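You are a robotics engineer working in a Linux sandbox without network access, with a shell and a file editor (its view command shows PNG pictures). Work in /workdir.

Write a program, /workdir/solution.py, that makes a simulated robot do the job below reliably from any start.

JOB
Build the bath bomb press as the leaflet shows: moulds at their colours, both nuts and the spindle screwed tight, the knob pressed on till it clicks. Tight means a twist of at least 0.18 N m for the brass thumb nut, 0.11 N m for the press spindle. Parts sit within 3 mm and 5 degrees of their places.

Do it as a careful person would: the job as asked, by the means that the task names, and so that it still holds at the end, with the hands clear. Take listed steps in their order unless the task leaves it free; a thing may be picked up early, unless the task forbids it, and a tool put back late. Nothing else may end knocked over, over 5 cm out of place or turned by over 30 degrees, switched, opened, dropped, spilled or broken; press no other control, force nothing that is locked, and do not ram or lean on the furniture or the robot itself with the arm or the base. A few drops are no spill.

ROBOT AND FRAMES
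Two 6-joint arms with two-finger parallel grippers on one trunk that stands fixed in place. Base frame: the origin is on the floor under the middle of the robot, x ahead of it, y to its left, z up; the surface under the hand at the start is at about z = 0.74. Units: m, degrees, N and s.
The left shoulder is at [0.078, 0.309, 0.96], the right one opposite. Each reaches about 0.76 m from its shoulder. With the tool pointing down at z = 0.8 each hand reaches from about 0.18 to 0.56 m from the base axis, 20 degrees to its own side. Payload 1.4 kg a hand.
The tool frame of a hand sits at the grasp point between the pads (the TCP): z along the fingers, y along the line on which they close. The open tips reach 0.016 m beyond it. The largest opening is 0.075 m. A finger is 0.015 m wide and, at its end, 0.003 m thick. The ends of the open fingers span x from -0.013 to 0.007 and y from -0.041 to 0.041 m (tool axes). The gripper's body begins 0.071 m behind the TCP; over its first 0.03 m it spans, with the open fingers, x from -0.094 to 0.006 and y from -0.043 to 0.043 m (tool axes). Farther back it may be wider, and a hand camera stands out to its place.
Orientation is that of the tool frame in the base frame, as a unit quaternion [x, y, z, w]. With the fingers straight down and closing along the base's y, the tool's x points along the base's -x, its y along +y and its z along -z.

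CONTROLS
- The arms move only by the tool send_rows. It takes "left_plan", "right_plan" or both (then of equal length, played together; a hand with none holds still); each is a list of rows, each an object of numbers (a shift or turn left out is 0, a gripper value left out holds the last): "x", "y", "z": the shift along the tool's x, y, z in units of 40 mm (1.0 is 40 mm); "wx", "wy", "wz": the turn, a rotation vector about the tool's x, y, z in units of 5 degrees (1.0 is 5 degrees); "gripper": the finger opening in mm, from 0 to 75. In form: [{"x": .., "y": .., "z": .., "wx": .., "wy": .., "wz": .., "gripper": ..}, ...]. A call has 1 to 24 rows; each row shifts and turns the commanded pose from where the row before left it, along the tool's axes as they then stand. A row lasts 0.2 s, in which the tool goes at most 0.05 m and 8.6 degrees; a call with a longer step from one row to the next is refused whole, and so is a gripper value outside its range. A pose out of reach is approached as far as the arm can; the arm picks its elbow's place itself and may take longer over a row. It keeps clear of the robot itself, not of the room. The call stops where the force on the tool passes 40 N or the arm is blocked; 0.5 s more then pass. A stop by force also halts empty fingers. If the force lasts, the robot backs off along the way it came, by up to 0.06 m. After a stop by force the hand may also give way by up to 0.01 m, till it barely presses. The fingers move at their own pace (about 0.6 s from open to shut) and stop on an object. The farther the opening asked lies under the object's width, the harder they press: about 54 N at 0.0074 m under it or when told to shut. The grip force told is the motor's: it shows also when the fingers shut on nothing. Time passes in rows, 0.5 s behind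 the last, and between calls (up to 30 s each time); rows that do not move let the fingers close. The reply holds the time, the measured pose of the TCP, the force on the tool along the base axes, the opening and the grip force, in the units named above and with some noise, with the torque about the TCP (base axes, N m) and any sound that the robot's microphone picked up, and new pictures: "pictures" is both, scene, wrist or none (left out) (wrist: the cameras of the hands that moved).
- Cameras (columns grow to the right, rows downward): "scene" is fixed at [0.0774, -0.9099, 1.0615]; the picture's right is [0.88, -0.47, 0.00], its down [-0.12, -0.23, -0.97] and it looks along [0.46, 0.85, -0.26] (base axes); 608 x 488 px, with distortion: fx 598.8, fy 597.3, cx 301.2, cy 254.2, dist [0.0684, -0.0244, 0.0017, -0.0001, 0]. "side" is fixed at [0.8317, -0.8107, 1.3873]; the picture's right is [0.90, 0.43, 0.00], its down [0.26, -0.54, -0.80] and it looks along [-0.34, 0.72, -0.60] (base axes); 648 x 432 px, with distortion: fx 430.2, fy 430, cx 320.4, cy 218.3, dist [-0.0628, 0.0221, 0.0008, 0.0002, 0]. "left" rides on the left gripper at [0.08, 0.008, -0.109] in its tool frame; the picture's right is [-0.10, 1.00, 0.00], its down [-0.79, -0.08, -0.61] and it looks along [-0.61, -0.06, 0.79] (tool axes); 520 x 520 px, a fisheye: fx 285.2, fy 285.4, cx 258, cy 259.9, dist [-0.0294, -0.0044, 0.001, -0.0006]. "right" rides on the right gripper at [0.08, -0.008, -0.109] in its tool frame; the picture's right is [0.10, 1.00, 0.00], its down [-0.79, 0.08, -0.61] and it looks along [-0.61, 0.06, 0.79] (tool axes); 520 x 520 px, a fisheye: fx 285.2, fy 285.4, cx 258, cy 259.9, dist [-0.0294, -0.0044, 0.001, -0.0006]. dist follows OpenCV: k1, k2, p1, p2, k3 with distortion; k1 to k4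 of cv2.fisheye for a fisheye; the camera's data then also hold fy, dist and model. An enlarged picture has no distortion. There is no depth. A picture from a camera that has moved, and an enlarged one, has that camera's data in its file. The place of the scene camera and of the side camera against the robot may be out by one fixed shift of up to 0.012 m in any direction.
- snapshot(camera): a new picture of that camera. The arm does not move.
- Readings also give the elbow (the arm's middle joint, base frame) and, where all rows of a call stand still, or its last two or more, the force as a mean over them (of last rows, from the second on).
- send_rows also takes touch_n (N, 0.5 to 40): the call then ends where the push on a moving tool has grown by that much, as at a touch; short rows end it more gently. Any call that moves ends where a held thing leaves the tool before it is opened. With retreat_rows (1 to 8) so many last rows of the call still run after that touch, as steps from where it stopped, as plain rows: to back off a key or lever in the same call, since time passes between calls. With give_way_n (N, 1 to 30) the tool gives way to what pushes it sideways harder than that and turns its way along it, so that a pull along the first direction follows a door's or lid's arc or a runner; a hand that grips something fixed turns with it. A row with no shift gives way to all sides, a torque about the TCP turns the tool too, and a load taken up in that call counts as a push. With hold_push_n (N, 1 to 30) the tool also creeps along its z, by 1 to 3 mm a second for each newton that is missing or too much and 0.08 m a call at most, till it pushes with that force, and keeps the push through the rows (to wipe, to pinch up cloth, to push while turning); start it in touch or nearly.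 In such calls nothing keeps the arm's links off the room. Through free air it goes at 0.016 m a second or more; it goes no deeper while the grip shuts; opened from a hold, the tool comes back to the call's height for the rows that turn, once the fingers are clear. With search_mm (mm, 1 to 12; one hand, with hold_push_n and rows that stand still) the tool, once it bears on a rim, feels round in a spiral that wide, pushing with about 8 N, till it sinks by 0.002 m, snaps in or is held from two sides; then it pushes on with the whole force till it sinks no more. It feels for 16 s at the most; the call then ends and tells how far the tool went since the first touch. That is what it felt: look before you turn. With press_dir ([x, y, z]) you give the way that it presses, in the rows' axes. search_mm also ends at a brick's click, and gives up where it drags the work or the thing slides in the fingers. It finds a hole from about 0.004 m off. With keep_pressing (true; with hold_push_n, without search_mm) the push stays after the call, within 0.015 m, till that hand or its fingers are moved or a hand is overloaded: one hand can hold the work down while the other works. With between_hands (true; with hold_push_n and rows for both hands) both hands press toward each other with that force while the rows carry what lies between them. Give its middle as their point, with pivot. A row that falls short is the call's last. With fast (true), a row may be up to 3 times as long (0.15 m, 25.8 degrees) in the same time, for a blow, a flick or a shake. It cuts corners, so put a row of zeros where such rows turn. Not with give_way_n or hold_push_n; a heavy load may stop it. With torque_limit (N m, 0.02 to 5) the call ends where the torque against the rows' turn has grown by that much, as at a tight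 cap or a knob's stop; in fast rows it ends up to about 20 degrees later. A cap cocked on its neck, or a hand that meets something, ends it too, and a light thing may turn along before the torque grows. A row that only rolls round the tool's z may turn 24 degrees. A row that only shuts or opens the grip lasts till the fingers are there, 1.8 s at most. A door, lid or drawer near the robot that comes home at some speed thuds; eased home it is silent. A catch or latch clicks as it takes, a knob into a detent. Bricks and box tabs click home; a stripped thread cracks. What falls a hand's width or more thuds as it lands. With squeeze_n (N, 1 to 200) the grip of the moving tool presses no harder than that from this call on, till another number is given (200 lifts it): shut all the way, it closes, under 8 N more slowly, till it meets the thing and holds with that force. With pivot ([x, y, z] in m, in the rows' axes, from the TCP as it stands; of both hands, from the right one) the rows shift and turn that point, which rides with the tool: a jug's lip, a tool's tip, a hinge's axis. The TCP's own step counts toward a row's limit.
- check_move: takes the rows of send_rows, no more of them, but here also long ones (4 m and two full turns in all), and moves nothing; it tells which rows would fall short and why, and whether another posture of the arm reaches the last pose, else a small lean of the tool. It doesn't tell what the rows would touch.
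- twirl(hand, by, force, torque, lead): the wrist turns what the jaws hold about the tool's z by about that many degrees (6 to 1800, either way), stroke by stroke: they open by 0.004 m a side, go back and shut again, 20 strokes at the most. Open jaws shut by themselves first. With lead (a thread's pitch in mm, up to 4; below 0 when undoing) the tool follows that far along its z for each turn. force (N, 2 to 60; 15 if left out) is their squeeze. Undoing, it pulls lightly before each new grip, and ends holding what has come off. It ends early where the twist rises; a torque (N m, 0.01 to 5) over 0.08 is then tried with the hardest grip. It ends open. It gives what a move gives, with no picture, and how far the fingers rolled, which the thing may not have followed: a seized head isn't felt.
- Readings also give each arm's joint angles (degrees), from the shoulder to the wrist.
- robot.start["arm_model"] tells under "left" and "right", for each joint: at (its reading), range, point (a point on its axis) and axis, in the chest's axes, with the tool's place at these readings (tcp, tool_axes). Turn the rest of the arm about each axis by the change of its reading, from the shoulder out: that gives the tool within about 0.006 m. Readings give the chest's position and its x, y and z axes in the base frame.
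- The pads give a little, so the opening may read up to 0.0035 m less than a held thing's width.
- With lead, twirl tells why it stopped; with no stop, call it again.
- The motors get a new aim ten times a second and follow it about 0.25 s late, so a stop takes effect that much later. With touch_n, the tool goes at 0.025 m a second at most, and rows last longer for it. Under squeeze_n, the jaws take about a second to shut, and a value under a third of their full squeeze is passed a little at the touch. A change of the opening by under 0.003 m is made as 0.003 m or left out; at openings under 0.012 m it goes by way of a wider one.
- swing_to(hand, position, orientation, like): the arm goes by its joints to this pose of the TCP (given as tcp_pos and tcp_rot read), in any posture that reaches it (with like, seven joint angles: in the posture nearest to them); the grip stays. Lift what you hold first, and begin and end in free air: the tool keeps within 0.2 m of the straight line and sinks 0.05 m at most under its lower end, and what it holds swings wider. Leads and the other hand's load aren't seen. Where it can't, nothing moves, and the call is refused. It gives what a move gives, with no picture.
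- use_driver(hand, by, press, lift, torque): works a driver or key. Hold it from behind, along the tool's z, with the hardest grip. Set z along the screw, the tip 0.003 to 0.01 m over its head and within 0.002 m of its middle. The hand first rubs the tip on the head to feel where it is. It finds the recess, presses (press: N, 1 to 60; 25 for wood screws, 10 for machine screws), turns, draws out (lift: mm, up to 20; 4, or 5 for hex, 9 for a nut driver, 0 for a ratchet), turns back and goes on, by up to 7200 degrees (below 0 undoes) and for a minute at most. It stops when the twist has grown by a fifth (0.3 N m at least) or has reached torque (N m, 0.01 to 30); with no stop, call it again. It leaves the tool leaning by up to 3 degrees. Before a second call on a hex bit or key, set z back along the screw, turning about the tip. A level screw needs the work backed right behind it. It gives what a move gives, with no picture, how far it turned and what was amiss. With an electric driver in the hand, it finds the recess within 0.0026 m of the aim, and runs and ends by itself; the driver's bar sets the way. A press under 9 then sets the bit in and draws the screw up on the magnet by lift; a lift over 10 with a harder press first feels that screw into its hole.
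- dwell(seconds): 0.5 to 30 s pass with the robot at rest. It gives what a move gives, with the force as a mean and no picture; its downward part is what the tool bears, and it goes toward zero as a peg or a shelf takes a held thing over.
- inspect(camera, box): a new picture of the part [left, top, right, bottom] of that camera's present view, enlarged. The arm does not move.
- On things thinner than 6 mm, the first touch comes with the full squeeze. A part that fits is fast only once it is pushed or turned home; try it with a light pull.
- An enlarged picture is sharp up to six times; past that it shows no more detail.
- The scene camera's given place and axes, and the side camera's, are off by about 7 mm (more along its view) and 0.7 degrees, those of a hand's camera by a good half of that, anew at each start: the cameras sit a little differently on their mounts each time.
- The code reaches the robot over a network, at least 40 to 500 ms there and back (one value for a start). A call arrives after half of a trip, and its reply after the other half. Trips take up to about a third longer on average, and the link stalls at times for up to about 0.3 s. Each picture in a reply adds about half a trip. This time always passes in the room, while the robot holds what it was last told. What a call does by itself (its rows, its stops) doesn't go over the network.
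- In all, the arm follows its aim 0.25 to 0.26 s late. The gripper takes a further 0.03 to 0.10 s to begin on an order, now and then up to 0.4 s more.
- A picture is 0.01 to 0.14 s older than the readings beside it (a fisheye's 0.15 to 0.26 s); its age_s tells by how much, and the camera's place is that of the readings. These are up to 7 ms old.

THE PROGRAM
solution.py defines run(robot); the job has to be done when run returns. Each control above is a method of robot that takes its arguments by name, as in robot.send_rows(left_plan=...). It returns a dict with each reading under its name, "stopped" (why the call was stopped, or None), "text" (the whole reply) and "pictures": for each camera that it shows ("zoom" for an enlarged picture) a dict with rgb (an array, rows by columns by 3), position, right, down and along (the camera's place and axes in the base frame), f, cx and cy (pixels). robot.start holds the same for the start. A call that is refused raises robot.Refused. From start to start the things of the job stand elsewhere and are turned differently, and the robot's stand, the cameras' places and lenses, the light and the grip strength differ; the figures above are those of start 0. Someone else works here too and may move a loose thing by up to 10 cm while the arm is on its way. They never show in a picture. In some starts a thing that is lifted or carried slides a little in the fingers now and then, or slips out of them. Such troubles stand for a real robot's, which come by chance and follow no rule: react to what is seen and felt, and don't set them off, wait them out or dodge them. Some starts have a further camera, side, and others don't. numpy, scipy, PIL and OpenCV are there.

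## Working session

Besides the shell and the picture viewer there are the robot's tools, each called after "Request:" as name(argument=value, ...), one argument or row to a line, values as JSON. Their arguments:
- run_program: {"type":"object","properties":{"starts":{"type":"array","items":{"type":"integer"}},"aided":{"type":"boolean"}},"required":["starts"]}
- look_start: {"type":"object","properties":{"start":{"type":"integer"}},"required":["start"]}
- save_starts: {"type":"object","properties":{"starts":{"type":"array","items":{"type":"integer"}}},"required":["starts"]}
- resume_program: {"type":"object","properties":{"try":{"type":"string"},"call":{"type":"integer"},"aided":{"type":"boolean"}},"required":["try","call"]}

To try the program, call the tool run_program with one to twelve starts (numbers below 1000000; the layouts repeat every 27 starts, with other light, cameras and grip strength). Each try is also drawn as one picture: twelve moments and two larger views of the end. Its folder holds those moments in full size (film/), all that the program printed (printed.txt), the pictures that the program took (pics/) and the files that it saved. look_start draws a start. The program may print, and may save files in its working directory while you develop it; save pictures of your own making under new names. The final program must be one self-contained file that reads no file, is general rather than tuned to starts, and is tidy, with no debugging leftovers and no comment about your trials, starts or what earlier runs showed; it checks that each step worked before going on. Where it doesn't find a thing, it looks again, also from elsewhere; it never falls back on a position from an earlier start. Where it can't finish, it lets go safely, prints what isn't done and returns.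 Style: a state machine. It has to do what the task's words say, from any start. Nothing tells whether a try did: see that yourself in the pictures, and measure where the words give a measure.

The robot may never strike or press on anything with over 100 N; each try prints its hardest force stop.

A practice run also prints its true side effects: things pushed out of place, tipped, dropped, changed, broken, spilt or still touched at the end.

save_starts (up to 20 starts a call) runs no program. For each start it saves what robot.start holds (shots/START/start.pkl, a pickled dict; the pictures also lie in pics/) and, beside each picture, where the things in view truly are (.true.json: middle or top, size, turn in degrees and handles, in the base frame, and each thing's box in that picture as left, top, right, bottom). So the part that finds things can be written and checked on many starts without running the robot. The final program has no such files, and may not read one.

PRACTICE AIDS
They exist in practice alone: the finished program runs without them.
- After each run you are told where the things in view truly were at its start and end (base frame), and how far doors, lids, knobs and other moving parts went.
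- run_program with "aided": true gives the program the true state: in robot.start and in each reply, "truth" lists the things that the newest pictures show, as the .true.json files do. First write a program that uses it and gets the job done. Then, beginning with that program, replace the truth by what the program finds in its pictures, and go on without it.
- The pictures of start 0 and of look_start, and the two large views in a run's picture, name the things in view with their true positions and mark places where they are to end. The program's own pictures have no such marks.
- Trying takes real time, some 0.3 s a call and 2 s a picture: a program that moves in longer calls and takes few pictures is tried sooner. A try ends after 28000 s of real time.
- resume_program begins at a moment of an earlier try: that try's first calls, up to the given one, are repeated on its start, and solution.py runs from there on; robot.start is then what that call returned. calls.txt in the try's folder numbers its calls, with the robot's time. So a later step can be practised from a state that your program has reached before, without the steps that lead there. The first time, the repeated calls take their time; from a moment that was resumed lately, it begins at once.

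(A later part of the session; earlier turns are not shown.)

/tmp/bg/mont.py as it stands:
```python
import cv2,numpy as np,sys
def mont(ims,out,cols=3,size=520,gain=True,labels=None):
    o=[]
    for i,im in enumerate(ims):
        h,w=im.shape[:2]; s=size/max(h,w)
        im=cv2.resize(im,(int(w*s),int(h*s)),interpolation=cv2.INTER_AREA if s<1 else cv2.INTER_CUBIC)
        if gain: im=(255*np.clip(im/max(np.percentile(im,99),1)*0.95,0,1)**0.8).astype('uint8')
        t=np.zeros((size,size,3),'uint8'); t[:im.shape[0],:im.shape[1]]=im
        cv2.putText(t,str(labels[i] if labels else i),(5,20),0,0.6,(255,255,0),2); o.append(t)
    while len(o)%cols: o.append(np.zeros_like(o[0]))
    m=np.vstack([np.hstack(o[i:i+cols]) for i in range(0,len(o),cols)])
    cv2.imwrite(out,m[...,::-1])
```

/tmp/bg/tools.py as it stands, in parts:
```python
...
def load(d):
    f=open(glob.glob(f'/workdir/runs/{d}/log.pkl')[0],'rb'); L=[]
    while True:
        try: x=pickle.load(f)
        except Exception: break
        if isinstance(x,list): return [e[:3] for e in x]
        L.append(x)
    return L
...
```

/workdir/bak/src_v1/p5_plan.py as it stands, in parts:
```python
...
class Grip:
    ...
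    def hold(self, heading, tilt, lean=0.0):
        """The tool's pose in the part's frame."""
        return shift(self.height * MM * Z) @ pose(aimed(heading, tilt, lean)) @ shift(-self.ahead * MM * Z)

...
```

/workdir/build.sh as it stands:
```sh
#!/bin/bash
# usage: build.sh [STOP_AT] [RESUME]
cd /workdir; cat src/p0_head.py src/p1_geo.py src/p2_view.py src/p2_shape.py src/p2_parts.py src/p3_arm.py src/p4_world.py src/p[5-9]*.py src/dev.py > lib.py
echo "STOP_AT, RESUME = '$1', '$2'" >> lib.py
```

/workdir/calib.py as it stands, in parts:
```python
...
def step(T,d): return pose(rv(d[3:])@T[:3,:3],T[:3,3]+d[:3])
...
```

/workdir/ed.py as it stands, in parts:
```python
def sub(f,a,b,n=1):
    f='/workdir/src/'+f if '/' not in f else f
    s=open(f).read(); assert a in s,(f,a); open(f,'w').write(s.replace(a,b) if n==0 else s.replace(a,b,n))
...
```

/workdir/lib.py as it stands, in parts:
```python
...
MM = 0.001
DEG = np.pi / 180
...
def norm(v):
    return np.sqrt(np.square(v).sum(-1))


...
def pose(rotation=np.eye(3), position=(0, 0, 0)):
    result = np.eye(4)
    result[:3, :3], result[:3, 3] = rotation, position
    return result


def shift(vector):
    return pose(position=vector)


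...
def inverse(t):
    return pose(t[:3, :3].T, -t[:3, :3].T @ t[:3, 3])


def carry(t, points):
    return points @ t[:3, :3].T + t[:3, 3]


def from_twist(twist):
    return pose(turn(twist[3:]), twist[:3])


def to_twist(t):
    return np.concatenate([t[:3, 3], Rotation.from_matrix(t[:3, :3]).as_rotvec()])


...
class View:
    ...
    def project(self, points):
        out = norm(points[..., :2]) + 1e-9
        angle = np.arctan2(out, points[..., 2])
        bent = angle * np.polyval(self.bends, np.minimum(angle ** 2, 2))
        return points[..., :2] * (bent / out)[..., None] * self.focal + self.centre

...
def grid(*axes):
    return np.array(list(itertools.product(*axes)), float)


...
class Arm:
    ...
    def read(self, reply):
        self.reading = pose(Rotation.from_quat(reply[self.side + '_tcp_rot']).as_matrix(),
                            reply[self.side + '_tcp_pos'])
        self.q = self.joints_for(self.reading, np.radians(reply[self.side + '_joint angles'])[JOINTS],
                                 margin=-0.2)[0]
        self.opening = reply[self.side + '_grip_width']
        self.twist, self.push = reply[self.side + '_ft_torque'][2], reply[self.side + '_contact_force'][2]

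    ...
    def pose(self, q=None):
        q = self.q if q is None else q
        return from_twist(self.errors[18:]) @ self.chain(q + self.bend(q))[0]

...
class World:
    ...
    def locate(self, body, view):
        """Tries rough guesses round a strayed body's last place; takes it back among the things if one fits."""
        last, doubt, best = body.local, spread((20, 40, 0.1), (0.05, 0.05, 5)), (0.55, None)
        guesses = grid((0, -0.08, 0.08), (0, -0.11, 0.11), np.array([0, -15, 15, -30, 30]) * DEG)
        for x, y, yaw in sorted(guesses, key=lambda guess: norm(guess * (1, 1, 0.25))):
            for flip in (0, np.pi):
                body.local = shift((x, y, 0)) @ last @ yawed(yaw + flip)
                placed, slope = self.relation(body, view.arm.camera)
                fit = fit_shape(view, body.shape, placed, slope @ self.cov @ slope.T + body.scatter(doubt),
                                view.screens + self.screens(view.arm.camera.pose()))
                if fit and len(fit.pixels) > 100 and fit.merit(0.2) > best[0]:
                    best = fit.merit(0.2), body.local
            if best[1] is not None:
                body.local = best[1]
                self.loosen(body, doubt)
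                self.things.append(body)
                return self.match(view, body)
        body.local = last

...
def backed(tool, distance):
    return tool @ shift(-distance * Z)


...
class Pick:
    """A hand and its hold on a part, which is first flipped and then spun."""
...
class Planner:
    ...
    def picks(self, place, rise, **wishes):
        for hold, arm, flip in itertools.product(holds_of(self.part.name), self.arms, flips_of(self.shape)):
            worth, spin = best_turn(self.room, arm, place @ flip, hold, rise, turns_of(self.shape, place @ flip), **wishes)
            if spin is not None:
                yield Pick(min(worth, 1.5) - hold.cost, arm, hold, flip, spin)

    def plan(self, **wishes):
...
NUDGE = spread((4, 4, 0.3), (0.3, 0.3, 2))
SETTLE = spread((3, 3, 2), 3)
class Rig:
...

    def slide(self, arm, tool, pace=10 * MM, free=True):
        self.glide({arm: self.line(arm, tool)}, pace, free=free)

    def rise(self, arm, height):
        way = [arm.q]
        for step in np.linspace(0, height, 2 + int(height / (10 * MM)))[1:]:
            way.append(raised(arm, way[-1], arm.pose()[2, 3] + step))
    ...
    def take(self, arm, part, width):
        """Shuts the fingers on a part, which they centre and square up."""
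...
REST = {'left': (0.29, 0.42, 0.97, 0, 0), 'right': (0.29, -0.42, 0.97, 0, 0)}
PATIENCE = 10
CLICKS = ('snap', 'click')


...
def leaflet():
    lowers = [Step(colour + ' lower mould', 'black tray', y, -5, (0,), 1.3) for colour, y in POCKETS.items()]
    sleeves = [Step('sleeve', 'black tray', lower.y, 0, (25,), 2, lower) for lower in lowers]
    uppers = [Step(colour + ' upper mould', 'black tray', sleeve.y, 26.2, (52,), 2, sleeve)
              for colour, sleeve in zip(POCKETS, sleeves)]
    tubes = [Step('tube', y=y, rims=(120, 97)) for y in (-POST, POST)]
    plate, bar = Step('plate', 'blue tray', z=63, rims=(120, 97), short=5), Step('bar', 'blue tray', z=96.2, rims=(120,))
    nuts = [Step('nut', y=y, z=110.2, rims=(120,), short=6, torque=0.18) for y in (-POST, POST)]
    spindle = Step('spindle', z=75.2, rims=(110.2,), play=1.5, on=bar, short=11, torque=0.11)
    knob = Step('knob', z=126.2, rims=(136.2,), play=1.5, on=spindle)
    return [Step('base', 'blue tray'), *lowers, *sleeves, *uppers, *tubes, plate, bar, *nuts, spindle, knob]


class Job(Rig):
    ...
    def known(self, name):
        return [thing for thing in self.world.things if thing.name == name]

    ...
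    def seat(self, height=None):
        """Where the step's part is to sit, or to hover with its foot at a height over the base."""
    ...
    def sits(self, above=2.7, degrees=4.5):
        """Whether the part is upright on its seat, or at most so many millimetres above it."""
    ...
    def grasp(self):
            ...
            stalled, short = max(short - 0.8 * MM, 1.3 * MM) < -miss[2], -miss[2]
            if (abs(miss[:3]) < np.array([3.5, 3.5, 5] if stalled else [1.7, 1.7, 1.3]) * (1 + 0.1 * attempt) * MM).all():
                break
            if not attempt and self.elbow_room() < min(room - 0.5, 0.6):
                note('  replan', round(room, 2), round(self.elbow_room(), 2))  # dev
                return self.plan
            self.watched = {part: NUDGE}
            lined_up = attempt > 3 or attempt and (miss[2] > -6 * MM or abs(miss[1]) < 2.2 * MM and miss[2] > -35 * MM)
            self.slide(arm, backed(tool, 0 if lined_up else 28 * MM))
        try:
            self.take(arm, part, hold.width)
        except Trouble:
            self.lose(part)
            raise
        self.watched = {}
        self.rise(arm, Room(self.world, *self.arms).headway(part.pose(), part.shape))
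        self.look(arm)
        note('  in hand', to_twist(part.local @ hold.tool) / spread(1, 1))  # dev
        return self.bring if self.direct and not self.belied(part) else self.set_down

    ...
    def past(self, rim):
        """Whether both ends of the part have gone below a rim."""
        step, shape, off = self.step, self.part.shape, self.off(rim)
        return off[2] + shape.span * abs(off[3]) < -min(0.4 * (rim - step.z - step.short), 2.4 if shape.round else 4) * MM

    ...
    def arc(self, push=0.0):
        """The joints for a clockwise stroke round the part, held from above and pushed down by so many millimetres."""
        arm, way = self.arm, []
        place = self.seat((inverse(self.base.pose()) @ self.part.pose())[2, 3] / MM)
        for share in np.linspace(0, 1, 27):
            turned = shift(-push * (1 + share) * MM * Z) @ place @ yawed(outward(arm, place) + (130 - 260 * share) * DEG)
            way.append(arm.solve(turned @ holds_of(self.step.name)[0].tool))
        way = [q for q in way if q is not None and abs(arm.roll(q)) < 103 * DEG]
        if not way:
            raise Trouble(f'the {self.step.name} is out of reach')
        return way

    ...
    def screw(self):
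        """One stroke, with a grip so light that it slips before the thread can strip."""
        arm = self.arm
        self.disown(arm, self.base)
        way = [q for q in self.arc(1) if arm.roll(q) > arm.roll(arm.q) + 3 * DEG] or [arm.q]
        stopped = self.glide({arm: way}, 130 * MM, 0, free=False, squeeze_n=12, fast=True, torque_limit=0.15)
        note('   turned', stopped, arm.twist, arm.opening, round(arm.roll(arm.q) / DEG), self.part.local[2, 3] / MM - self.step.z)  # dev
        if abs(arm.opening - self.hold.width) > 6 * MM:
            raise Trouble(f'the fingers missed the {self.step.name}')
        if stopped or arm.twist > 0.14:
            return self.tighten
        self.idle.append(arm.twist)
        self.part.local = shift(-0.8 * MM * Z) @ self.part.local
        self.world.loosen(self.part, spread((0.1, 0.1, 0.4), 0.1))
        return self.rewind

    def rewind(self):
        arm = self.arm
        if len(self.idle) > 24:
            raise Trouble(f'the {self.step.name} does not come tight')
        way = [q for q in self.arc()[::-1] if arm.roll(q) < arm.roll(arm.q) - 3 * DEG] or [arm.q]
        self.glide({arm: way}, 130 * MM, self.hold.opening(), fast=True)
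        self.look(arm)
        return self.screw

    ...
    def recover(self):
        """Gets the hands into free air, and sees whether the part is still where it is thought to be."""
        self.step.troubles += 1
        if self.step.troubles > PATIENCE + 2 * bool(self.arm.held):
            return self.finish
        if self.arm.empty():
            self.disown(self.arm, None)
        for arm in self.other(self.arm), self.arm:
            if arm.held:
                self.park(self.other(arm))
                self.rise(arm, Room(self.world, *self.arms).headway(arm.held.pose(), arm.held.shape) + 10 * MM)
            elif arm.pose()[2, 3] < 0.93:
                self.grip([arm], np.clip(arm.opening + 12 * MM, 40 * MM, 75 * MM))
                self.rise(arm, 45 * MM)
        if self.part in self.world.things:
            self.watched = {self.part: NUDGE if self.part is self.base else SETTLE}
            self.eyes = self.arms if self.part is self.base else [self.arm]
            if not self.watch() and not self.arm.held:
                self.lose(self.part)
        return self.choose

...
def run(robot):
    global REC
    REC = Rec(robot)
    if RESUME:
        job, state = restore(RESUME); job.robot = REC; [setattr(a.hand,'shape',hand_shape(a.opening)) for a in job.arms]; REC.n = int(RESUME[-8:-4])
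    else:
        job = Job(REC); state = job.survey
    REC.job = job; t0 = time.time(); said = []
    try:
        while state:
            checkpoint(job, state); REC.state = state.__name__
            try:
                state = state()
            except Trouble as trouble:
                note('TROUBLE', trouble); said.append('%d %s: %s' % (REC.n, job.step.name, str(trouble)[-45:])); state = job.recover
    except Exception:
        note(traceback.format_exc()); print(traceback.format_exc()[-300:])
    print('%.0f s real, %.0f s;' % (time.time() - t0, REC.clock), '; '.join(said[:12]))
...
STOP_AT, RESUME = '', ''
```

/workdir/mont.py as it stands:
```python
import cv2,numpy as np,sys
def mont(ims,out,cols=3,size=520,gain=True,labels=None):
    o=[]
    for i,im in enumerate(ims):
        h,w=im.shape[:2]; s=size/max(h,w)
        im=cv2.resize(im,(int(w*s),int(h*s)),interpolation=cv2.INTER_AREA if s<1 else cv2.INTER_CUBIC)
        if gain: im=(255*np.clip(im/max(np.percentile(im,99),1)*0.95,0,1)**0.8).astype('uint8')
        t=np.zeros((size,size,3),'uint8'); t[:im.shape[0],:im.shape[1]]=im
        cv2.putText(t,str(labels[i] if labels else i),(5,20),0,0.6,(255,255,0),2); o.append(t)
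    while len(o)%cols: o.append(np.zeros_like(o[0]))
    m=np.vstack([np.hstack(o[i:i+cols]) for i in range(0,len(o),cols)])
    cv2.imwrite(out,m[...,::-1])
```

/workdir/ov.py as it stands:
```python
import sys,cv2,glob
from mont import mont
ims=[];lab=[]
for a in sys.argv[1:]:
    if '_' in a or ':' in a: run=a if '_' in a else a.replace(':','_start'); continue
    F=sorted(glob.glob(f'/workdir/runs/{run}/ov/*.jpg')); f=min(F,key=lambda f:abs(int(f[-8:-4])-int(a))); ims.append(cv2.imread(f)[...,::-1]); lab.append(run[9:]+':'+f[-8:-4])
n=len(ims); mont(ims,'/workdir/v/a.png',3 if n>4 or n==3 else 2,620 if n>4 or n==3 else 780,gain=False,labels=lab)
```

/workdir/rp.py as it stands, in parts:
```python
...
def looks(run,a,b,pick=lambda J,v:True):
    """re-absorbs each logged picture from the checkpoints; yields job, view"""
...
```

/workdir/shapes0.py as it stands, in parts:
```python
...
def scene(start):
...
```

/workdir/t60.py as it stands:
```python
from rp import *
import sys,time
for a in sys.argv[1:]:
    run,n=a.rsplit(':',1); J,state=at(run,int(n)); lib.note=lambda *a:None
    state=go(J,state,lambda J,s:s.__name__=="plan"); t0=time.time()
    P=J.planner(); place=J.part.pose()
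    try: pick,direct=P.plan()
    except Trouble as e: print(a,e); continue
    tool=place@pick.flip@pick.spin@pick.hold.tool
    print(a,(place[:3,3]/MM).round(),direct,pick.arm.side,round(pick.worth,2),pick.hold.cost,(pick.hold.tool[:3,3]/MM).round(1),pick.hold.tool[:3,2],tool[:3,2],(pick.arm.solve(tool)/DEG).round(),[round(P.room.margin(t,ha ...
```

```bash
cd /workdir && cat ed.py; cat > e1.py <<'E'
from ed import *
sub('p7_job',"on=bar, short=11, torque=0.11","on=bar, short=7, torque=0.11")
sub('p7_job',"""        place = self.seat((inverse(self.base.pose()) @ self.part.pose())[2, 3] / MM)
""","""        place = self.seat(max((inverse(self.base.pose()) @ self.part.pose())[2, 3] / MM, self.step.z))
""")
sub('p7_job',"""            self.slide(arm, backed(tool, 0 if lined_up else 28 * MM))
        try:
            self.take(arm, part, hold.width)
""","""            self.slide(arm, backed(tool, 0 if lined_up else 28 * MM))
        return self.lift

    def lift(self):
        arm, part = self.arm, self.part
        try:
            self.take(arm, part, self.hold.width)
""")
sub('p7_job',"""part.local @ hold.tool) / spread""","""part.local @ self.hold.tool) / spread""")
sub('p7_job',"""        self.idle.append(arm.twist)
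        self.part.local = shift(-0.8 * MM * Z) @ self.part.local
""","""        self.idle.append(arm.twist)
        if len(self.idle) > STROKES and self.sits() and self.step.troubles < PATIENCE:
            return self.reseat
        self.part.local = shift(-0.8 * MM * Z) @ self.part.local
""")
sub('p7_job',"""    def rewind(self):
        arm = self.arm
        if len(self.idle) > 24:
""","""    def reseat(self):
        \"\"\"A part that is right down and still turns freely has missed its thread: it is lifted and set on anew.\"\"\"
        self.step.troubles += 2
        self.direct, self.eyes = True, [self.arm]
        return self.lift

    def rewind(self):
        arm = self.arm
        if len(self.idle) > STROKES + 6:
""")
sub('p7_job',"PATIENCE = 10\n","PATIENCE = 10\nSTROKES = 16  # more than any of the threads takes\n")
sub('p7_job',"""            self.watched = {self.part: NUDGE if self.part is self.base else SETTLE}
""","""            self.watched = dict.fromkeys([self.base, *self.known(self.step.tray)], NUDGE)
            self.watched.setdefault(self.part, SETTLE)
""")
sub('p6_rig',"""    def slide(self, arm, tool, pace=10 * MM, free=True):
""","""    def slide(self, arm, tool, pace=10 * MM, free=True):
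        \"\"\"Goes straight to a pose. A small correction in free air is made short, as the soft joints swing past.\"\"\"
        move = to_twist(inverse(arm.pose()) @ tool)
        if free and norm(move[:3]) < 9 * MM:
            tool = arm.pose() @ from_twist(0.75 * move)
""")
sub('p5_plan',"""                yield Pick(min(worth, 1.5) - hold.cost, arm, hold, flip, spin)
""","""                cramped = 2 * max(0.7 - worth, 0) * self.shape.round
                yield Pick(min(worth, 1.5) - hold.cost - cramped, arm, hold, flip, spin)
""")
sub('p4_world',"""        guesses = grid((0, -0.08, 0.08), (0, -0.11, 0.11), np.array([0, -15, 15, -30, 30]) * DEG)
""","""        guesses = np.vstack([grid((0, -0.08, 0.08), (0, -0.11, 0.11), np.arange(-30, 31, 15) * DEG),
                             grid([0], [0], np.arange(45, 136, 15) * DEG)])
""")
E
./py e1.py && ./build.sh && cat t60.py && ./py t60.py 029:117:305 029:127:608 029:109:644 029:117:397 2>&1 | tail -20
```

```text
def sub(f,a,b,n=1):
    f='/workdir/src/'+f if '/' not in f else f
    s=open(f).read(); assert a in s,(f,a); open(f,'w').write(s.replace(a,b) if n==0 else s.replace(a,b,n))
def cut(f,a,b,new):
    f='/workdir/src/'+f if '/' not in f else f
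    s=open(f).read(); i=s.index(a); j=s.index(b,i) if b else len(s); open(f,'w').write(s[:i]+new+s[j:])Traceback (most recent call last):
  File "/workdir/e1.py", line 2, in <module>
    sub('p7_job',"on=bar, short=11, torque=0.11","on=bar, short=7, torque=0.11")
    ~~~^^^^^^^^^^^^^^^^^^^^^^^^^^^^^^^^^^^^^^^^^^^^^^^^^^^^^^^^^^^^^^^^^^^^^^^^^
  File "/workdir/ed.py", line 3, in sub
    s=open(f).read(); assert a in s,(f,a); open(f,'w').write(s.replace(a,b) if n==0 else s.replace(a,b,n))
      ~~~~^^^
FileNotFoundError: [Errno 2] No such file or directory: '/workdir/src/p7_job'
```

```bash
cd /workdir && sed -i -E "s/^sub\('(p[0-9]_[a-z]+)'/sub('\1.py'/" e1.py && ./py e1.py && ./build.sh && cat t60.py && ./py t60.py 029:117:305 029:127:608 029:109:644 029:117:397 2>&1 | tail -20
```

```text
from rp import *
import sys,time
for a in sys.argv[1:]:
    run,n=a.rsplit(':',1); J,state=at(run,int(n)); lib.note=lambda *a:None
    state=go(J,state,lambda J,s:s.__name__=="plan"); t0=time.time()
    P=J.planner(); place=J.part.pose()
    try: pick,direct=P.plan()
    except Trouble as e: print(a,e); continue
    tool=place@pick.flip@pick.spin@pick.hold.tool
    print(a,(place[:3,3]/MM).round(),direct,pick.arm.side,round(pick.worth,2),pick.hold.cost,(pick.hold.tool[:3,3]/MM).round(1),pick.hold.tool[:3,2],tool[:3,2],(pick.arm.solve(tool)/DEG).round(),[round(P.room.margin(t,hand_shape(pick.hold.opening())),2) for t in (tool,backed(tool,0.025),backed(tool,0.05),shift(0.02*Z)@tool)],round(time.time()-t0))
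029:117:305 [ 570. -370.  755.] False right 0.6 0.9 [-9.   0.  56.5] [ 1.  0. -0.] [ 0.35 -0.39 -0.85] [  5.  73.  41.  47. 116. -21.] [np.float64(1.52), np.float64(3.53), np.float64(3.53), np.float64(2.7)] 3
029:127:608 [ 762. -541.  752.] True right -2.09 0.65 [ 5.4  0.  56.8] [-0.57  0.   -0.82] [ 0.75 -0.26 -0.61] [-19.  85.  29.  16.  90.  -1.] [np.float64(-0.01), np.float64(0.45), np.float64(0.91), np.float64(-0.01)] 2
029:109:644 [ 597. -619.  739.] True right 1.15 0.35000000000000003 [-5.4  0.  53.8] [ 0.57  0.   -0.82] [ 0.51 -0.26 -0.82] [-33.  65.  51.  25.  86.  -4.] [np.float64(3.53), np.float64(3.53), np.float64(3.53), np.float64(3.53)] 2
029:117:397 [417.  -1. 749.] True right 0.11 0.55 [-7.4  0.  61.7] [ 0.82  0.   -0.57] [-0.29  0.49 -0.82] [24. 65. 70. 51. 56. 81.] [np.float64(0.69), np.float64(2.76), np.float64(3.01), np.float64(3.11)] 3
```

```bash
cd /workdir && ./py - <<'E'
from ed import *
sub('dev.py',"    if RESUME:\n","    if RESUME and robot.start.get('clock', 0) > 1:\n")
sub('dev.py',"REC.n = int(RESUME[-8:-4])\n","REC.n = int(RESUME[-8:-4]); [setattr(a, 'short', b.short) for a, b in zip(job.steps, leaflet())]\n")
E
ls runs/029_start109/st | grep -E "^06(8|9)"; ./build.sh "" /workdir/runs/029_start109/st/0690.pkl && cp lib.py solution.py && cat src/p8_run.py src/p0_head.py && (timeout 500 ./py fake.py q 28 2>&1 | tail -5)
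```

```text
0681.pkl
0684.pkl
0690.pkl
0691.pkl
0693.pkl
0694.pkl
0696.pkl
0697.pkl
0699.pkl


def run(robot):
    job = Job(robot)
    state = job.survey
    while state:
        try:
            state = state()
        except (Trouble, np.linalg.LinAlgError) as trouble:
            print(f'Trouble with the {job.step.name}: {trouble}')
            state = job.recover
"""Builds the bath bomb press with two arms, guided by the hand cameras.

One Kalman filter holds the errors of both arms and the poses of all things; it is fed by
fitting the things' outlines to the pictures. A state machine takes the leaflet's steps in
order, checks each one and repeats what has failed. Lengths are metres, angles radians.
"""
import contextlib
import itertools
from dataclasses import dataclass, replace
from functools import cached_property, lru_cache
from operator import itemgetter

import cv2
import numpy as np
from scipy.spatial import ConvexHull
from scipy.spatial.transform import Rotation

MM = 0.001
DEG = np.pi / 180
X, Y, Z = np.eye(3)
FIRST = itemgetter(0)
The press is built.
28 cpu 56 robot 745s looks 206 tlo:l5 ylo:l5 plo:l5 sle:l25 sle:l20 sle:l45 (400,20|0>0) sle:l0 tup:l0 yup:l0 pup:l0 tub:r20 tub:r25 pla:r20 (400,-119|0>0) pla:r0 bar:r65 (385,-459|49>0) bar:r0 nut:r0 nut:r0 (400,0|0>0) nut:l0 spi:r35 kno:r0
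```

Request:
resume_program(
  try="029_start109",
  call=690,
)

```text
start 109: the program ran to its end; ended at 2947 s after 502 calls; force stops 0; side effects: none; picture: runs/030_start109/film.png
truly, at the start (base frame, m): press base middle [0.475, -0.128, 0.81], turned -96.0 degrees; pink lower mould middle [0.442, 0.117, 0.759], turned -89.0 degrees; mould sleeve middle [0.704, 0.197, 0.766], turned 93.0 degrees; pink upper mould middle [0.524, 0.203, 0.762], turned -89.0 degrees; yellow lower mould middle [0.438, 0.285, 0.759], turned -89.0 degrees; mould sleeve middle [0.608, 0.205, 0.77], turned -89.0 degrees; yellow upper mould middle [0.526, 0.119, 0.762], turned -89.0 degrees; teal lower mould middle [0.44, 0.201, 0.759], turned -89.0 degrees; mould sleeve middle [0.61, 0.121, 0.77], turned -89.0 degrees; teal upper mould middle [0.509, 0.356, 0.758], turned -11.0 degrees; wide press plate middle [0.59, -0.12, 0.761], turned -90.0 degrees; red head bar middle [0.696, -0.164, 0.755], turned -90.0 degrees; stop tube middle [0.56, -0.35, 0.775], turned -90.0 degrees; stop tube middle [0.618, -0.425, 0.771], turned -163.0 degrees; brass thumb nut middle [0.48, -0.345, 0.751], turned -90.0 degrees; brass thumb nut middle [0.48, -0.405, 0.751], turned -90.0 degrees
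truly, at the end (base frame, m): press base middle [0.291, 0.004, 0.81], turned -89.0 degrees; pink lower mould middle [0.295, 0.082, 0.769], turned -49.0 degrees; mould sleeve middle [0.294, 0.083, 0.786], turned -47.0 degrees; pink upper mould middle [0.294, 0.083, 0.804], turned -167.0 degrees; yellow lower mould middle [0.297, 0.004, 0.769], turned 177.0 degrees; mould sleeve middle [0.297, 0.003, 0.786], turned -145.0 degrees; yellow upper mould middle [0.297, 0.003, 0.804], turned 149.0 degrees; teal lower mould middle [0.299, -0.074, 0.769], turned -54.0 degrees; mould sleeve middle [0.298, -0.073, 0.786], turned 180.0 degrees; teal upper mould middle [0.299, -0.073, 0.804], turned 10.0 degrees; wide press plate middle [0.297, 0.005, 0.828], turned -89.0 degrees; red head bar middle [0.297, 0.005, 0.862], turned 91.0 degrees; stop tube middle [0.299, -0.132, 0.791], turned -36.0 degrees; stop tube middle [0.294, 0.141, 0.791], turned -75.0 degrees; brass thumb nut middle [0.3, -0.133, 0.877], turned 29.0 degrees; brass thumb nut middle [0.294, 0.141, 0.877], turned -170.0 degrees
Not done: spindle, knob
3375 s real, 2947 s; 821 spindle: the spindle does not come tight; 1036 spindle: the spindle does not come tight; 1188 spindle: the spindle does not come tight
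```

```bash
cd /workdir; ls runs | tail -2; cut -c1-130 runs/030*/notes.txt | grep -v "== screw\|== rewind\|look\|route\|shifted" | head -120
```

```text
029_start132
030_start109
 691 1571    turned False 0.02 0.027 93 -0.944064426372492
 694 1579    turned False -0.03 0.027 93 -1.7553536226673288
 697 1588    turned False 0.01 0.0274 94 -2.546747127584837
 700 1596    turned False 0.01 0.0274 94 -1.8740470569359502
 703 1604    turned False 0.01 0.0274 94 -1.7374500747760493
 706 1612    turned False 0.01 0.0274 94 -2.5829420190339505
 709 1621    turned False 0.03 0.0274 93 -1.3610444509927362
 712 1629    turned False -0.04 0.027 93 -1.927013843849494
 715 1638    turned False 0.02 0.0274 94 -1.9076803595386593
 718 1646    turned False -0.03 0.027 94 -1.877653892364748
 721 1655    turned False 0.03 0.027 94 -2.0914573327562778
 724 1663    turned False 0.03 0.0274 94 -2.217935365866225
 727 1672    turned False 0.04 0.0274 94 -2.448386901891638
 730 1680    turned False 0.05 0.0274 93 -3.2278032673668804
 733 1688    turned False 0.02 0.0274 94 -4.019168660831767
 736 1697    turned False -0.05 0.0274 93 -4.814780904779553
 739 1705    turned False 0.02 0.0274 93 -5.616820593288551
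 739 1705   sits [ 0.02 -0.88 -5.62] 3.2
 739 1705 == reseat spindle left
 739 1705 == lift spindle left
 740 1707   took spindle 26.6
 742 1709   in hand [ -0.13  -0.2    1.83   2.76   0.16 135.86]
 742 1709 == bring spindle left
 745 1720 == enter spindle left
 745 1720     align [-0.42  3.02  7.54  1.03 -0.19 -0.13]
 746 1722     align [ 0.73  1.02  4.06  0.12 -0.06 -0.03]
 747 1723     align [-1.23  0.61 -0.15  0.19  0.08 -0.13]
 748 1723     align [-0.7   1.27 -0.23  0.37 -0.02 -0.04]
 749 1725     align [ 0.54  1.    0.18  0.06  0.11 -0.04]
 750 1726     align [-0.01 -0.69  0.01  0.01 -0.04  0.06]
 752 1728   entered [-0.6   0.39 -5.57 -0.19  0.1   0.12]
 752 1728 == lower spindle left
 754 1731   seated [ 0.53  0.36  6.7  -0.08 -0.09  0.06]
 755 1735    turned False -0.04 0.027 94 6.7029133014590485
 758 1743    turned False 0.06 0.027 93 5.837306207377438
 761 1752    turned False 0.04 0.027 93 1.3055856082878847
 764 1760    turned False 0.02 0.0274 93 0.3486104873677789
 767 1768    turned False 0.03 0.0274 93 -0.379215342194243
 770 1777    turned False 0.03 0.0274 93 -1.1655587693696958
 773 1785    turned False 0.05 0.0274 93 -1.970222006915634
 776 1793    turned False 0.04 0.0274 93 -2.770001075900481
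 779 1801    turned False 0.02 0.0274 93 -3.5671078885929575
 782 1810    turned False 0.02 0.027 93 -4.368137773340095
 785 1818    turned False 0.03 0.0274 94 -5.730021931732949
 788 1827    turned False 0.0 0.0274 94 -6.505998645571154
 791 1835    turned False 0.02 0.0274 93 -7.336695570758167
 794 1843    turned False 0.05 0.0274 93 -8.166273195728209
 797 1852    turned False 0.01 0.0274 93 -8.975129127685932
 800 1861    turned False 0.03 0.0274 94 -9.78502647611242
 803 1869    turned False 0.03 0.0274 93 -10.592005468964615
 803 1869   sits [  0.07  -0.19 -10.59] 1.7
 806 1878    turned False 0.05 0.0274 93 -11.400214865197562
 806 1878   sits [  0.07  -0.19 -11.4 ] 1.7
 809 1887    turned False -0.02 0.0274 93 -12.20458955658313
 809 1887   sits [  0.06  -0.19 -12.2 ] 1.7
 812 1895    turned False 0.03 0.027 93 -13.01737371804682
 812 1895   sits [  0.06  -0.19 -13.02] 1.7
 815 1904    turned False 0.01 0.0274 93 -13.81917750965701
 815 1904   sits [  0.06  -0.18 -13.82] 1.7
 818 1913    turned False 0.0 0.0274 93 -14.617800507183262
 818 1913   sits [  0.06  -0.19 -14.62] 1.7
 821 1921    turned False 0.03 0.0274 93 -15.418541428026856
 821 1921   sits [  0.05  -0.18 -15.42] 1.7
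 821 1921 TROUBLE the spindle does not come tight
 821 1921 == recover spindle left
 824 1924 == choose spindle left
 824 1924   sits [ -1.69  -0.46 -15.45] 3.3
 824 1924   sits [ -1.69  -0.46 -15.45] 3.3
 824 1924 == plan spindle left
 824 1924   plan left True -1.42 0.05 [ 0.09  0.   -1.  ] [295.44   2.46 817.48] [-0.05 -0.02  1.  ]
 824 1924 == grasp spindle left
 826 1959   at grasp [ -4.5   -7.54 -41.71  -2.27   1.3   -0.76]
 828 1962   at grasp [  2.05  -0.51 -27.01  -0.06  -0.05  -0.19]
 830 1964   at grasp [-0.34  1.31  0.04  0.03  0.49  0.08]
 830 1964 == lift spindle left
 831 1966   took spindle 29.9
 833 1969   in hand [ 1.6  -0.01 -0.64  0.13  0.7  -2.84]
 833 1969 == bring spindle left
 836 1978 == enter spindle left
 836 1978     align [-0.07  4.53  9.17  1.35 -0.31  0.86]
 837 1981     align [ 2.34 -0.9   1.71 -0.   -0.23 -0.29]
 838 1982     align [-0.75 -0.53 -0.26 -0.01  0.27 -0.3 ]
 839 1982     align [-1.   -0.61 -0.22 -0.03  0.28 -0.31]
 840 1984     align [-0.91  0.61 -0.06 -0.12 -0.02 -0.05]
 841 1985     align [ 0.01  0.54  0.13 -0.18 -0.17  0.01]
 843 1987   entered [ 0.57 -1.22 -3.5  -0.33 -0.37 -0.02]
 843 1987 == lower spindle left
 845 1989   seated [ 0.12  0.85  6.63  0.23 -0.24  0.05]
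 846 1994    turned False -0.03 0.027 93 6.628779832412988
 849 2002    turned False 0.02 0.0274 93 5.807900573716182
 852 2010    turned False 0.01 0.0274 93 0.29403962851070276
 855 2019    turned False 0.01 0.027 93 -0.45708506665575044
 858 2028    turned False 0.02 0.0274 94 -0.09876429282797972
 861 2036    turned False -0.02 0.0274 93 -0.4312520736154113
 864 2044    turned False 0.0 0.0274 93 -1.2509797418234427
 867 2053    turned False 0.02 0.0274 93 -1.0820020164912592
 870 2061    turned False 0.04 0.0274 93 -1.8405211371511854
 873 2070    turned False 0.03 0.027 93 -2.630201507110371
 876 2078    turned False 0.01 0.0274 93 -3.4230221416030133
 879 2087    turned False 0.05 0.0274 93 -4.223665894057945
 882 2096    turned False -0.01 0.027 93 -5.0262745197746455
 885 2104    turned False 0.0 0.0274 93 -5.8239859837282495
 888 2113    turned False -0.04 0.0274 93 -6.623777536710051
 891 2121    turned False 0.03 0.0274 94 -7.426305157285526
 894 2129    turned False -0.01 0.0274 93 -8.227331396829186
 894 2129   sits [ 0.24  0.45 -8.23] 0.9
 894 2129 == reseat spindle left
 894 2129 == lift spindle left
 895 2131   took spindle 26.6
 897 2133   in hand [ -1.29  -0.6    1.98  -5.57   0.91 147.39]
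 897 2133 == bring spindle left
 900 2144 == enter spindle left
 900 2144     align [-1.95  0.69 12.09  0.23  0.25 -0.15]
 901 2146     align [ 0.81  1.63 -3.26  0.16  0.11  0.  ]
 902 2147     align [ 0.04 -0.45  0.58  0.17  0.1   0.  ]
 903 2147     align [0.67 0.1  0.7  0.34 0.25 0.12]
 905 2150   entered [-0.14 -0.02 -5.47  0.16  0.3   0.06]
 905 2150 == lower spindle left
 907 2153   seated [ 0.71  0.56  8.06  0.28 -0.32  0.06]
 908 2157    turned False 0.01 0.0274 93 8.055886769156402
```

```bash
cd /workdir && cut -c1-130 runs/030*/notes.txt | grep "seated\|TROUBLE\|reseat"; awk '$1>=412 && $1<=480' runs/029_start109/notes.txt | grep "plan \|stage\|set down\|in hand\|ticked" | cut -c1-150; ls shots | head -40; ./py - <<'E'
import json,glob
for s in (1,2,0):
    for f in glob.glob(f'/workdir/shots/{s}/pics/*side.true.json')[:1] or glob.glob(f'/workdir/shots/{s}/pics/*scene.true.json')[:1]:
        d=json.load(open(f))
        for t in (d if isinstance(d,list) else d.get('things',d)):
            if 'bar' in str(t) or 'plate' in str(t): print(s,t)
E
```

```text
 739 1705 == reseat spindle left
 754 1731   seated [ 0.53  0.36  6.7  -0.08 -0.09  0.06]
 821 1921 TROUBLE the spindle does not come tight
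 845 1989   seated [ 0.12  0.85  6.63  0.23 -0.24  0.05]
 894 2129 == reseat spindle left
 907 2153   seated [ 0.71  0.56  8.06  0.28 -0.32  0.06]
 956 2292 == reseat spindle left
 969 2316   seated [ 0.35  0.99  5.77  0.04 -0.12  0.18]
1036 2509 TROUBLE the spindle does not come tight
1059 2576   seated [ 0.93  0.53  6.07  0.05 -0.47  0.06]
1108 2718 == reseat spindle left
1121 2743   seated [ 0.45  0.19  6.61 -0.09  0.1  -0.08]
1188 2936 TROUBLE the spindle does not come tight
 419  978   ticked [ 0.06 -0.14 63.13]
 419  978 == plan bar right
 419  978   plan right False -1.56 1.77 [ 0.07 -0.91 -0.42] [ 705.09 -164.38  755.94] [-1.   -0.   -0.05]
 434 1015   in hand [  0.75  -6.04   4.1  -25.31  -2.63  -4.61]
 434 1015   stage [ 465.11 -120.    751.28] [0.75 0.   0.66] [0. 0. 1.]
 440 1046   set down [-2.86 -2.1   2.57 -0.89  0.85  0.72]
 443 1048 == plan bar right
 443 1048   plan right True 1.26 0.08 [ 0.  0. -1.] [ 466.64 -116.07  740.57] [-0.01  0.    1.  ]
 452 1064   in hand [ 0.23  0.26  1.22  1.07 -0.27  0.27]
 470 1090   ticked [ 0.02 -0.36 95.93]
 470 1090 == plan nut right
 470 1090   plan right True 1.5 0.0 [ 0.  0. -1.] [ 482.2  -346.34  743.45] [-0.  0.  1.]
0
1
10
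11
12
13
14
15
16
17
18
19
2
20
21
22
23
24
25
26
3
4
5
6
7
8
9
1 {'name': 'wide press plate', 'centre': [0.59, -0.12, 0.761], 'size': [0.31, 0.044, 0.01], 'yaw': -90.0, 'tilt': 0, 'foot_top_z': [0.756, 0.766], 'box': [343, 167, 403, 259]}
1 {'name': 'red head bar', 'centre': [0.696, -0.164, 0.755], 'size': [0.31, 0.03, 0.014], 'yaw': -90.0, 'tilt': 90, 'foot_top_z': [0.74, 0.77], 'box': [379, 166, 442, 258]}
2 {'name': 'wide press plate', 'centre': [0.59, -0.07, 0.761], 'size': [0.31, 0.044, 0.01], 'yaw': -90.0, 'tilt': 0, 'foot_top_z': [0.756, 0.766], 'box': [280, 165, 352, 264]}
2 {'name': 'red head bar', 'centre': [0.668, -0.147, 0.762], 'size': [0.31, 0.03, 0.014], 'yaw': -86.0, 'tilt': 4, 'foot_top_z': [0.744, 0.781], 'box': [272, 134, 329, 230]}
0 {'name': 'wide press plate', 'centre': [0.59, -0.07, 0.761], 'size': [0.31, 0.044, 0.01], 'yaw': -90.0, 'tilt': 0, 'foot_top_z': [0.756, 0.766], 'box': [328, 200, 394, 286]}
0 {'name': 'red head bar', 'centre': [0.657, -0.07, 0.763], 'size': [0.31, 0.03, 0.014], 'yaw': -90.0, 'tilt': 0, 'foot_top_z': [0.756, 0.77], 'box': [362, 206, 417, 296]}
```

```bash
cd /workdir && ./py ov.py 029:109 421 425 428 433 437 442 447 452 457; awk '$1>=417 && $1<=470' runs/029_start109/notes.txt | grep "==" | cut -c1-60 | tr '\n' ';'
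```

```text
 419  978 == tick_off plate right; 419  978 == choose plate right; 419  978 == plan bar right; 419  978 == grasp bar right; 434 1015 == set_down bar right; 443 1048 == choose bar right; 443 1048 == plan bar right; 443 1048 == grasp bar right; 452 1064 == bring bar right; 456 1074 == enter bar right; 463 1082 == lower bar right; 466 1085 == release bar right; 470 1090 == tick_off bar right; 470 1090 == choose bar right; 470 1090 == plan nut right; 470 1090 == grasp nut right;
```

View /workdir/v/a.png

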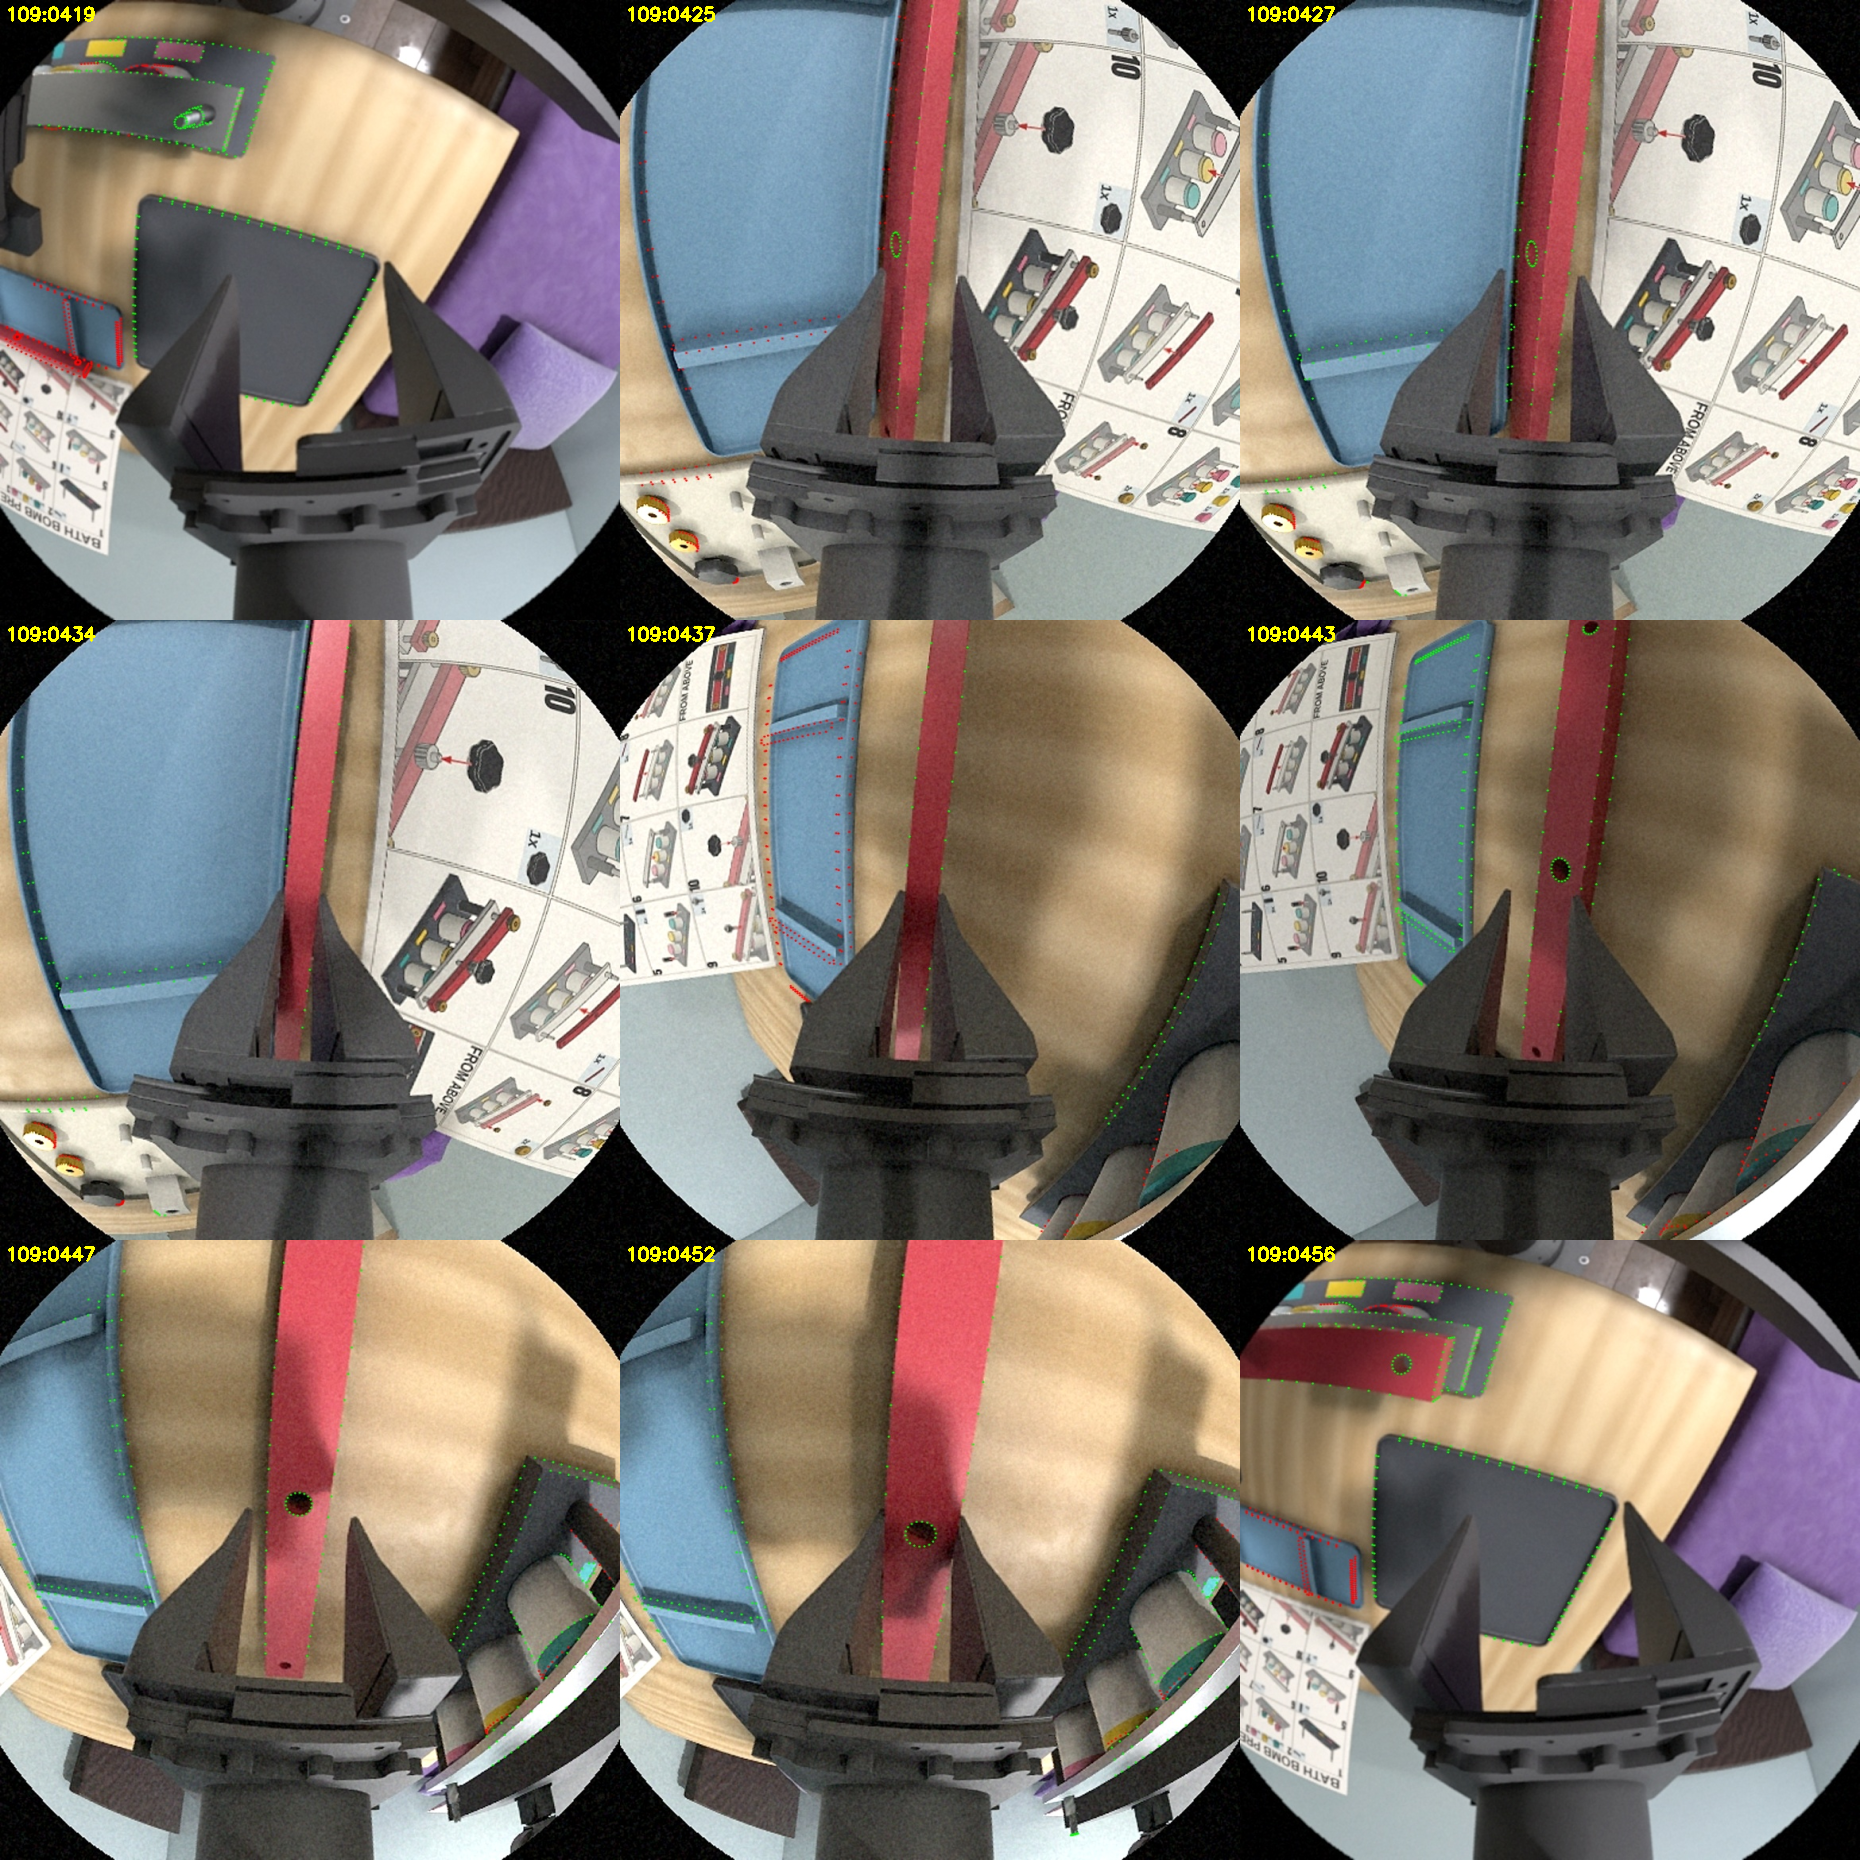

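```bash
cd /workdir && cat > t66.py <<'E'
from rp import *; from mont import mont
ims=[];lab=[]
for run in '029_start109','028_start82','029_start127','029_start132','028_start83':
    T=open(f'runs/{run}/notes.txt').read().split('\n')
    a=[int(l.split()[0]) for l in T if '== grasp bar' in l]; b=[int(l.split()[0]) for l in T if '== bring bar' in l]
    for lo,hi in ((a[0],a[0]+1),(a[-1],a[-1]+1))[run[4:] not in('start109','start82'):]:
        V=looks(run,lo,hi); V=V[1:3] if lo==a[0] and len(a)>1 and run[4:] in('start109','start82') else V[-3:-1]
        for v in V:
            P=next(p for n,p,f,h in v.things if n=='bar'); top=max([0,14*MM],key=lambda z:-norm(carry(P,z*Z)-v.eye[:3,3]))
            u=v.project(carry(inverse(v.eye)@P,np.array([[0,0,top]])))[0].astype(int); im=v.rgb[u[1]-30:u[1]+30,u[0]-30:u[0]+30]
            if im.size: ims.append(im); lab.append(run[9:]+':%d'%v.n)
mont(ims,'v/a.png',5,330,labels=lab)
E
timeout 500 ./py t66.py; grep -h "stage\|plan right\|plan left" runs/028_start82/notes.txt | sed -n 16,26p | cut -c1-150
```

```text
 358  707   plan right True -0.02 0.88 [ 0.  0. -1.] [ 399.86 -121.05  738.75] [0. 0. 1.]
 395  759   plan right False -0.63 0.97 [ 0.07 -0.91 -0.42] [ 703.23 -164.59  756.04] [-1.   -0.   -0.06]
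 412  792   stage [ 465.11 -120.    751.28] [0.75 0.   0.66] [0. 0. 1.]
 421  824   plan right True 1.29 0.08 [ 0.  0. -1.] [ 464.96 -114.81  740.56] [ 0. -0.  1.]
 449  862   plan right True 1.5 0.0 [ 0.  0. -1.] [ 480.89 -345.51  743.61] [0. 0. 1.]
 520 1016   plan right False 1.5 0.0 [ 0.  0. -1.] [ 481.02 -405.58  743.61] [-0.   -0.01  1.  ]
 530 1042   stage [440.   0. 740.] [0. 0. 1.] [0. 0. 1.]
 538 1057   plan left True 1.4 0.0 [ 0.  0. -1.] [442.27   0.25 738.8 ] [0.02 0.02 1.  ]
 603 1192   plan right True 0.9 0.3 [ 0.5   0.   -0.87] [ 798.68 -289.06  770.66] [-0.38  0.91  0.19]
 613 1214   plan right True 0.66 0.35 [ 0.57  0.   -0.82] [ 799.13 -289.21  770.07] [-0.39  0.91  0.16]
```

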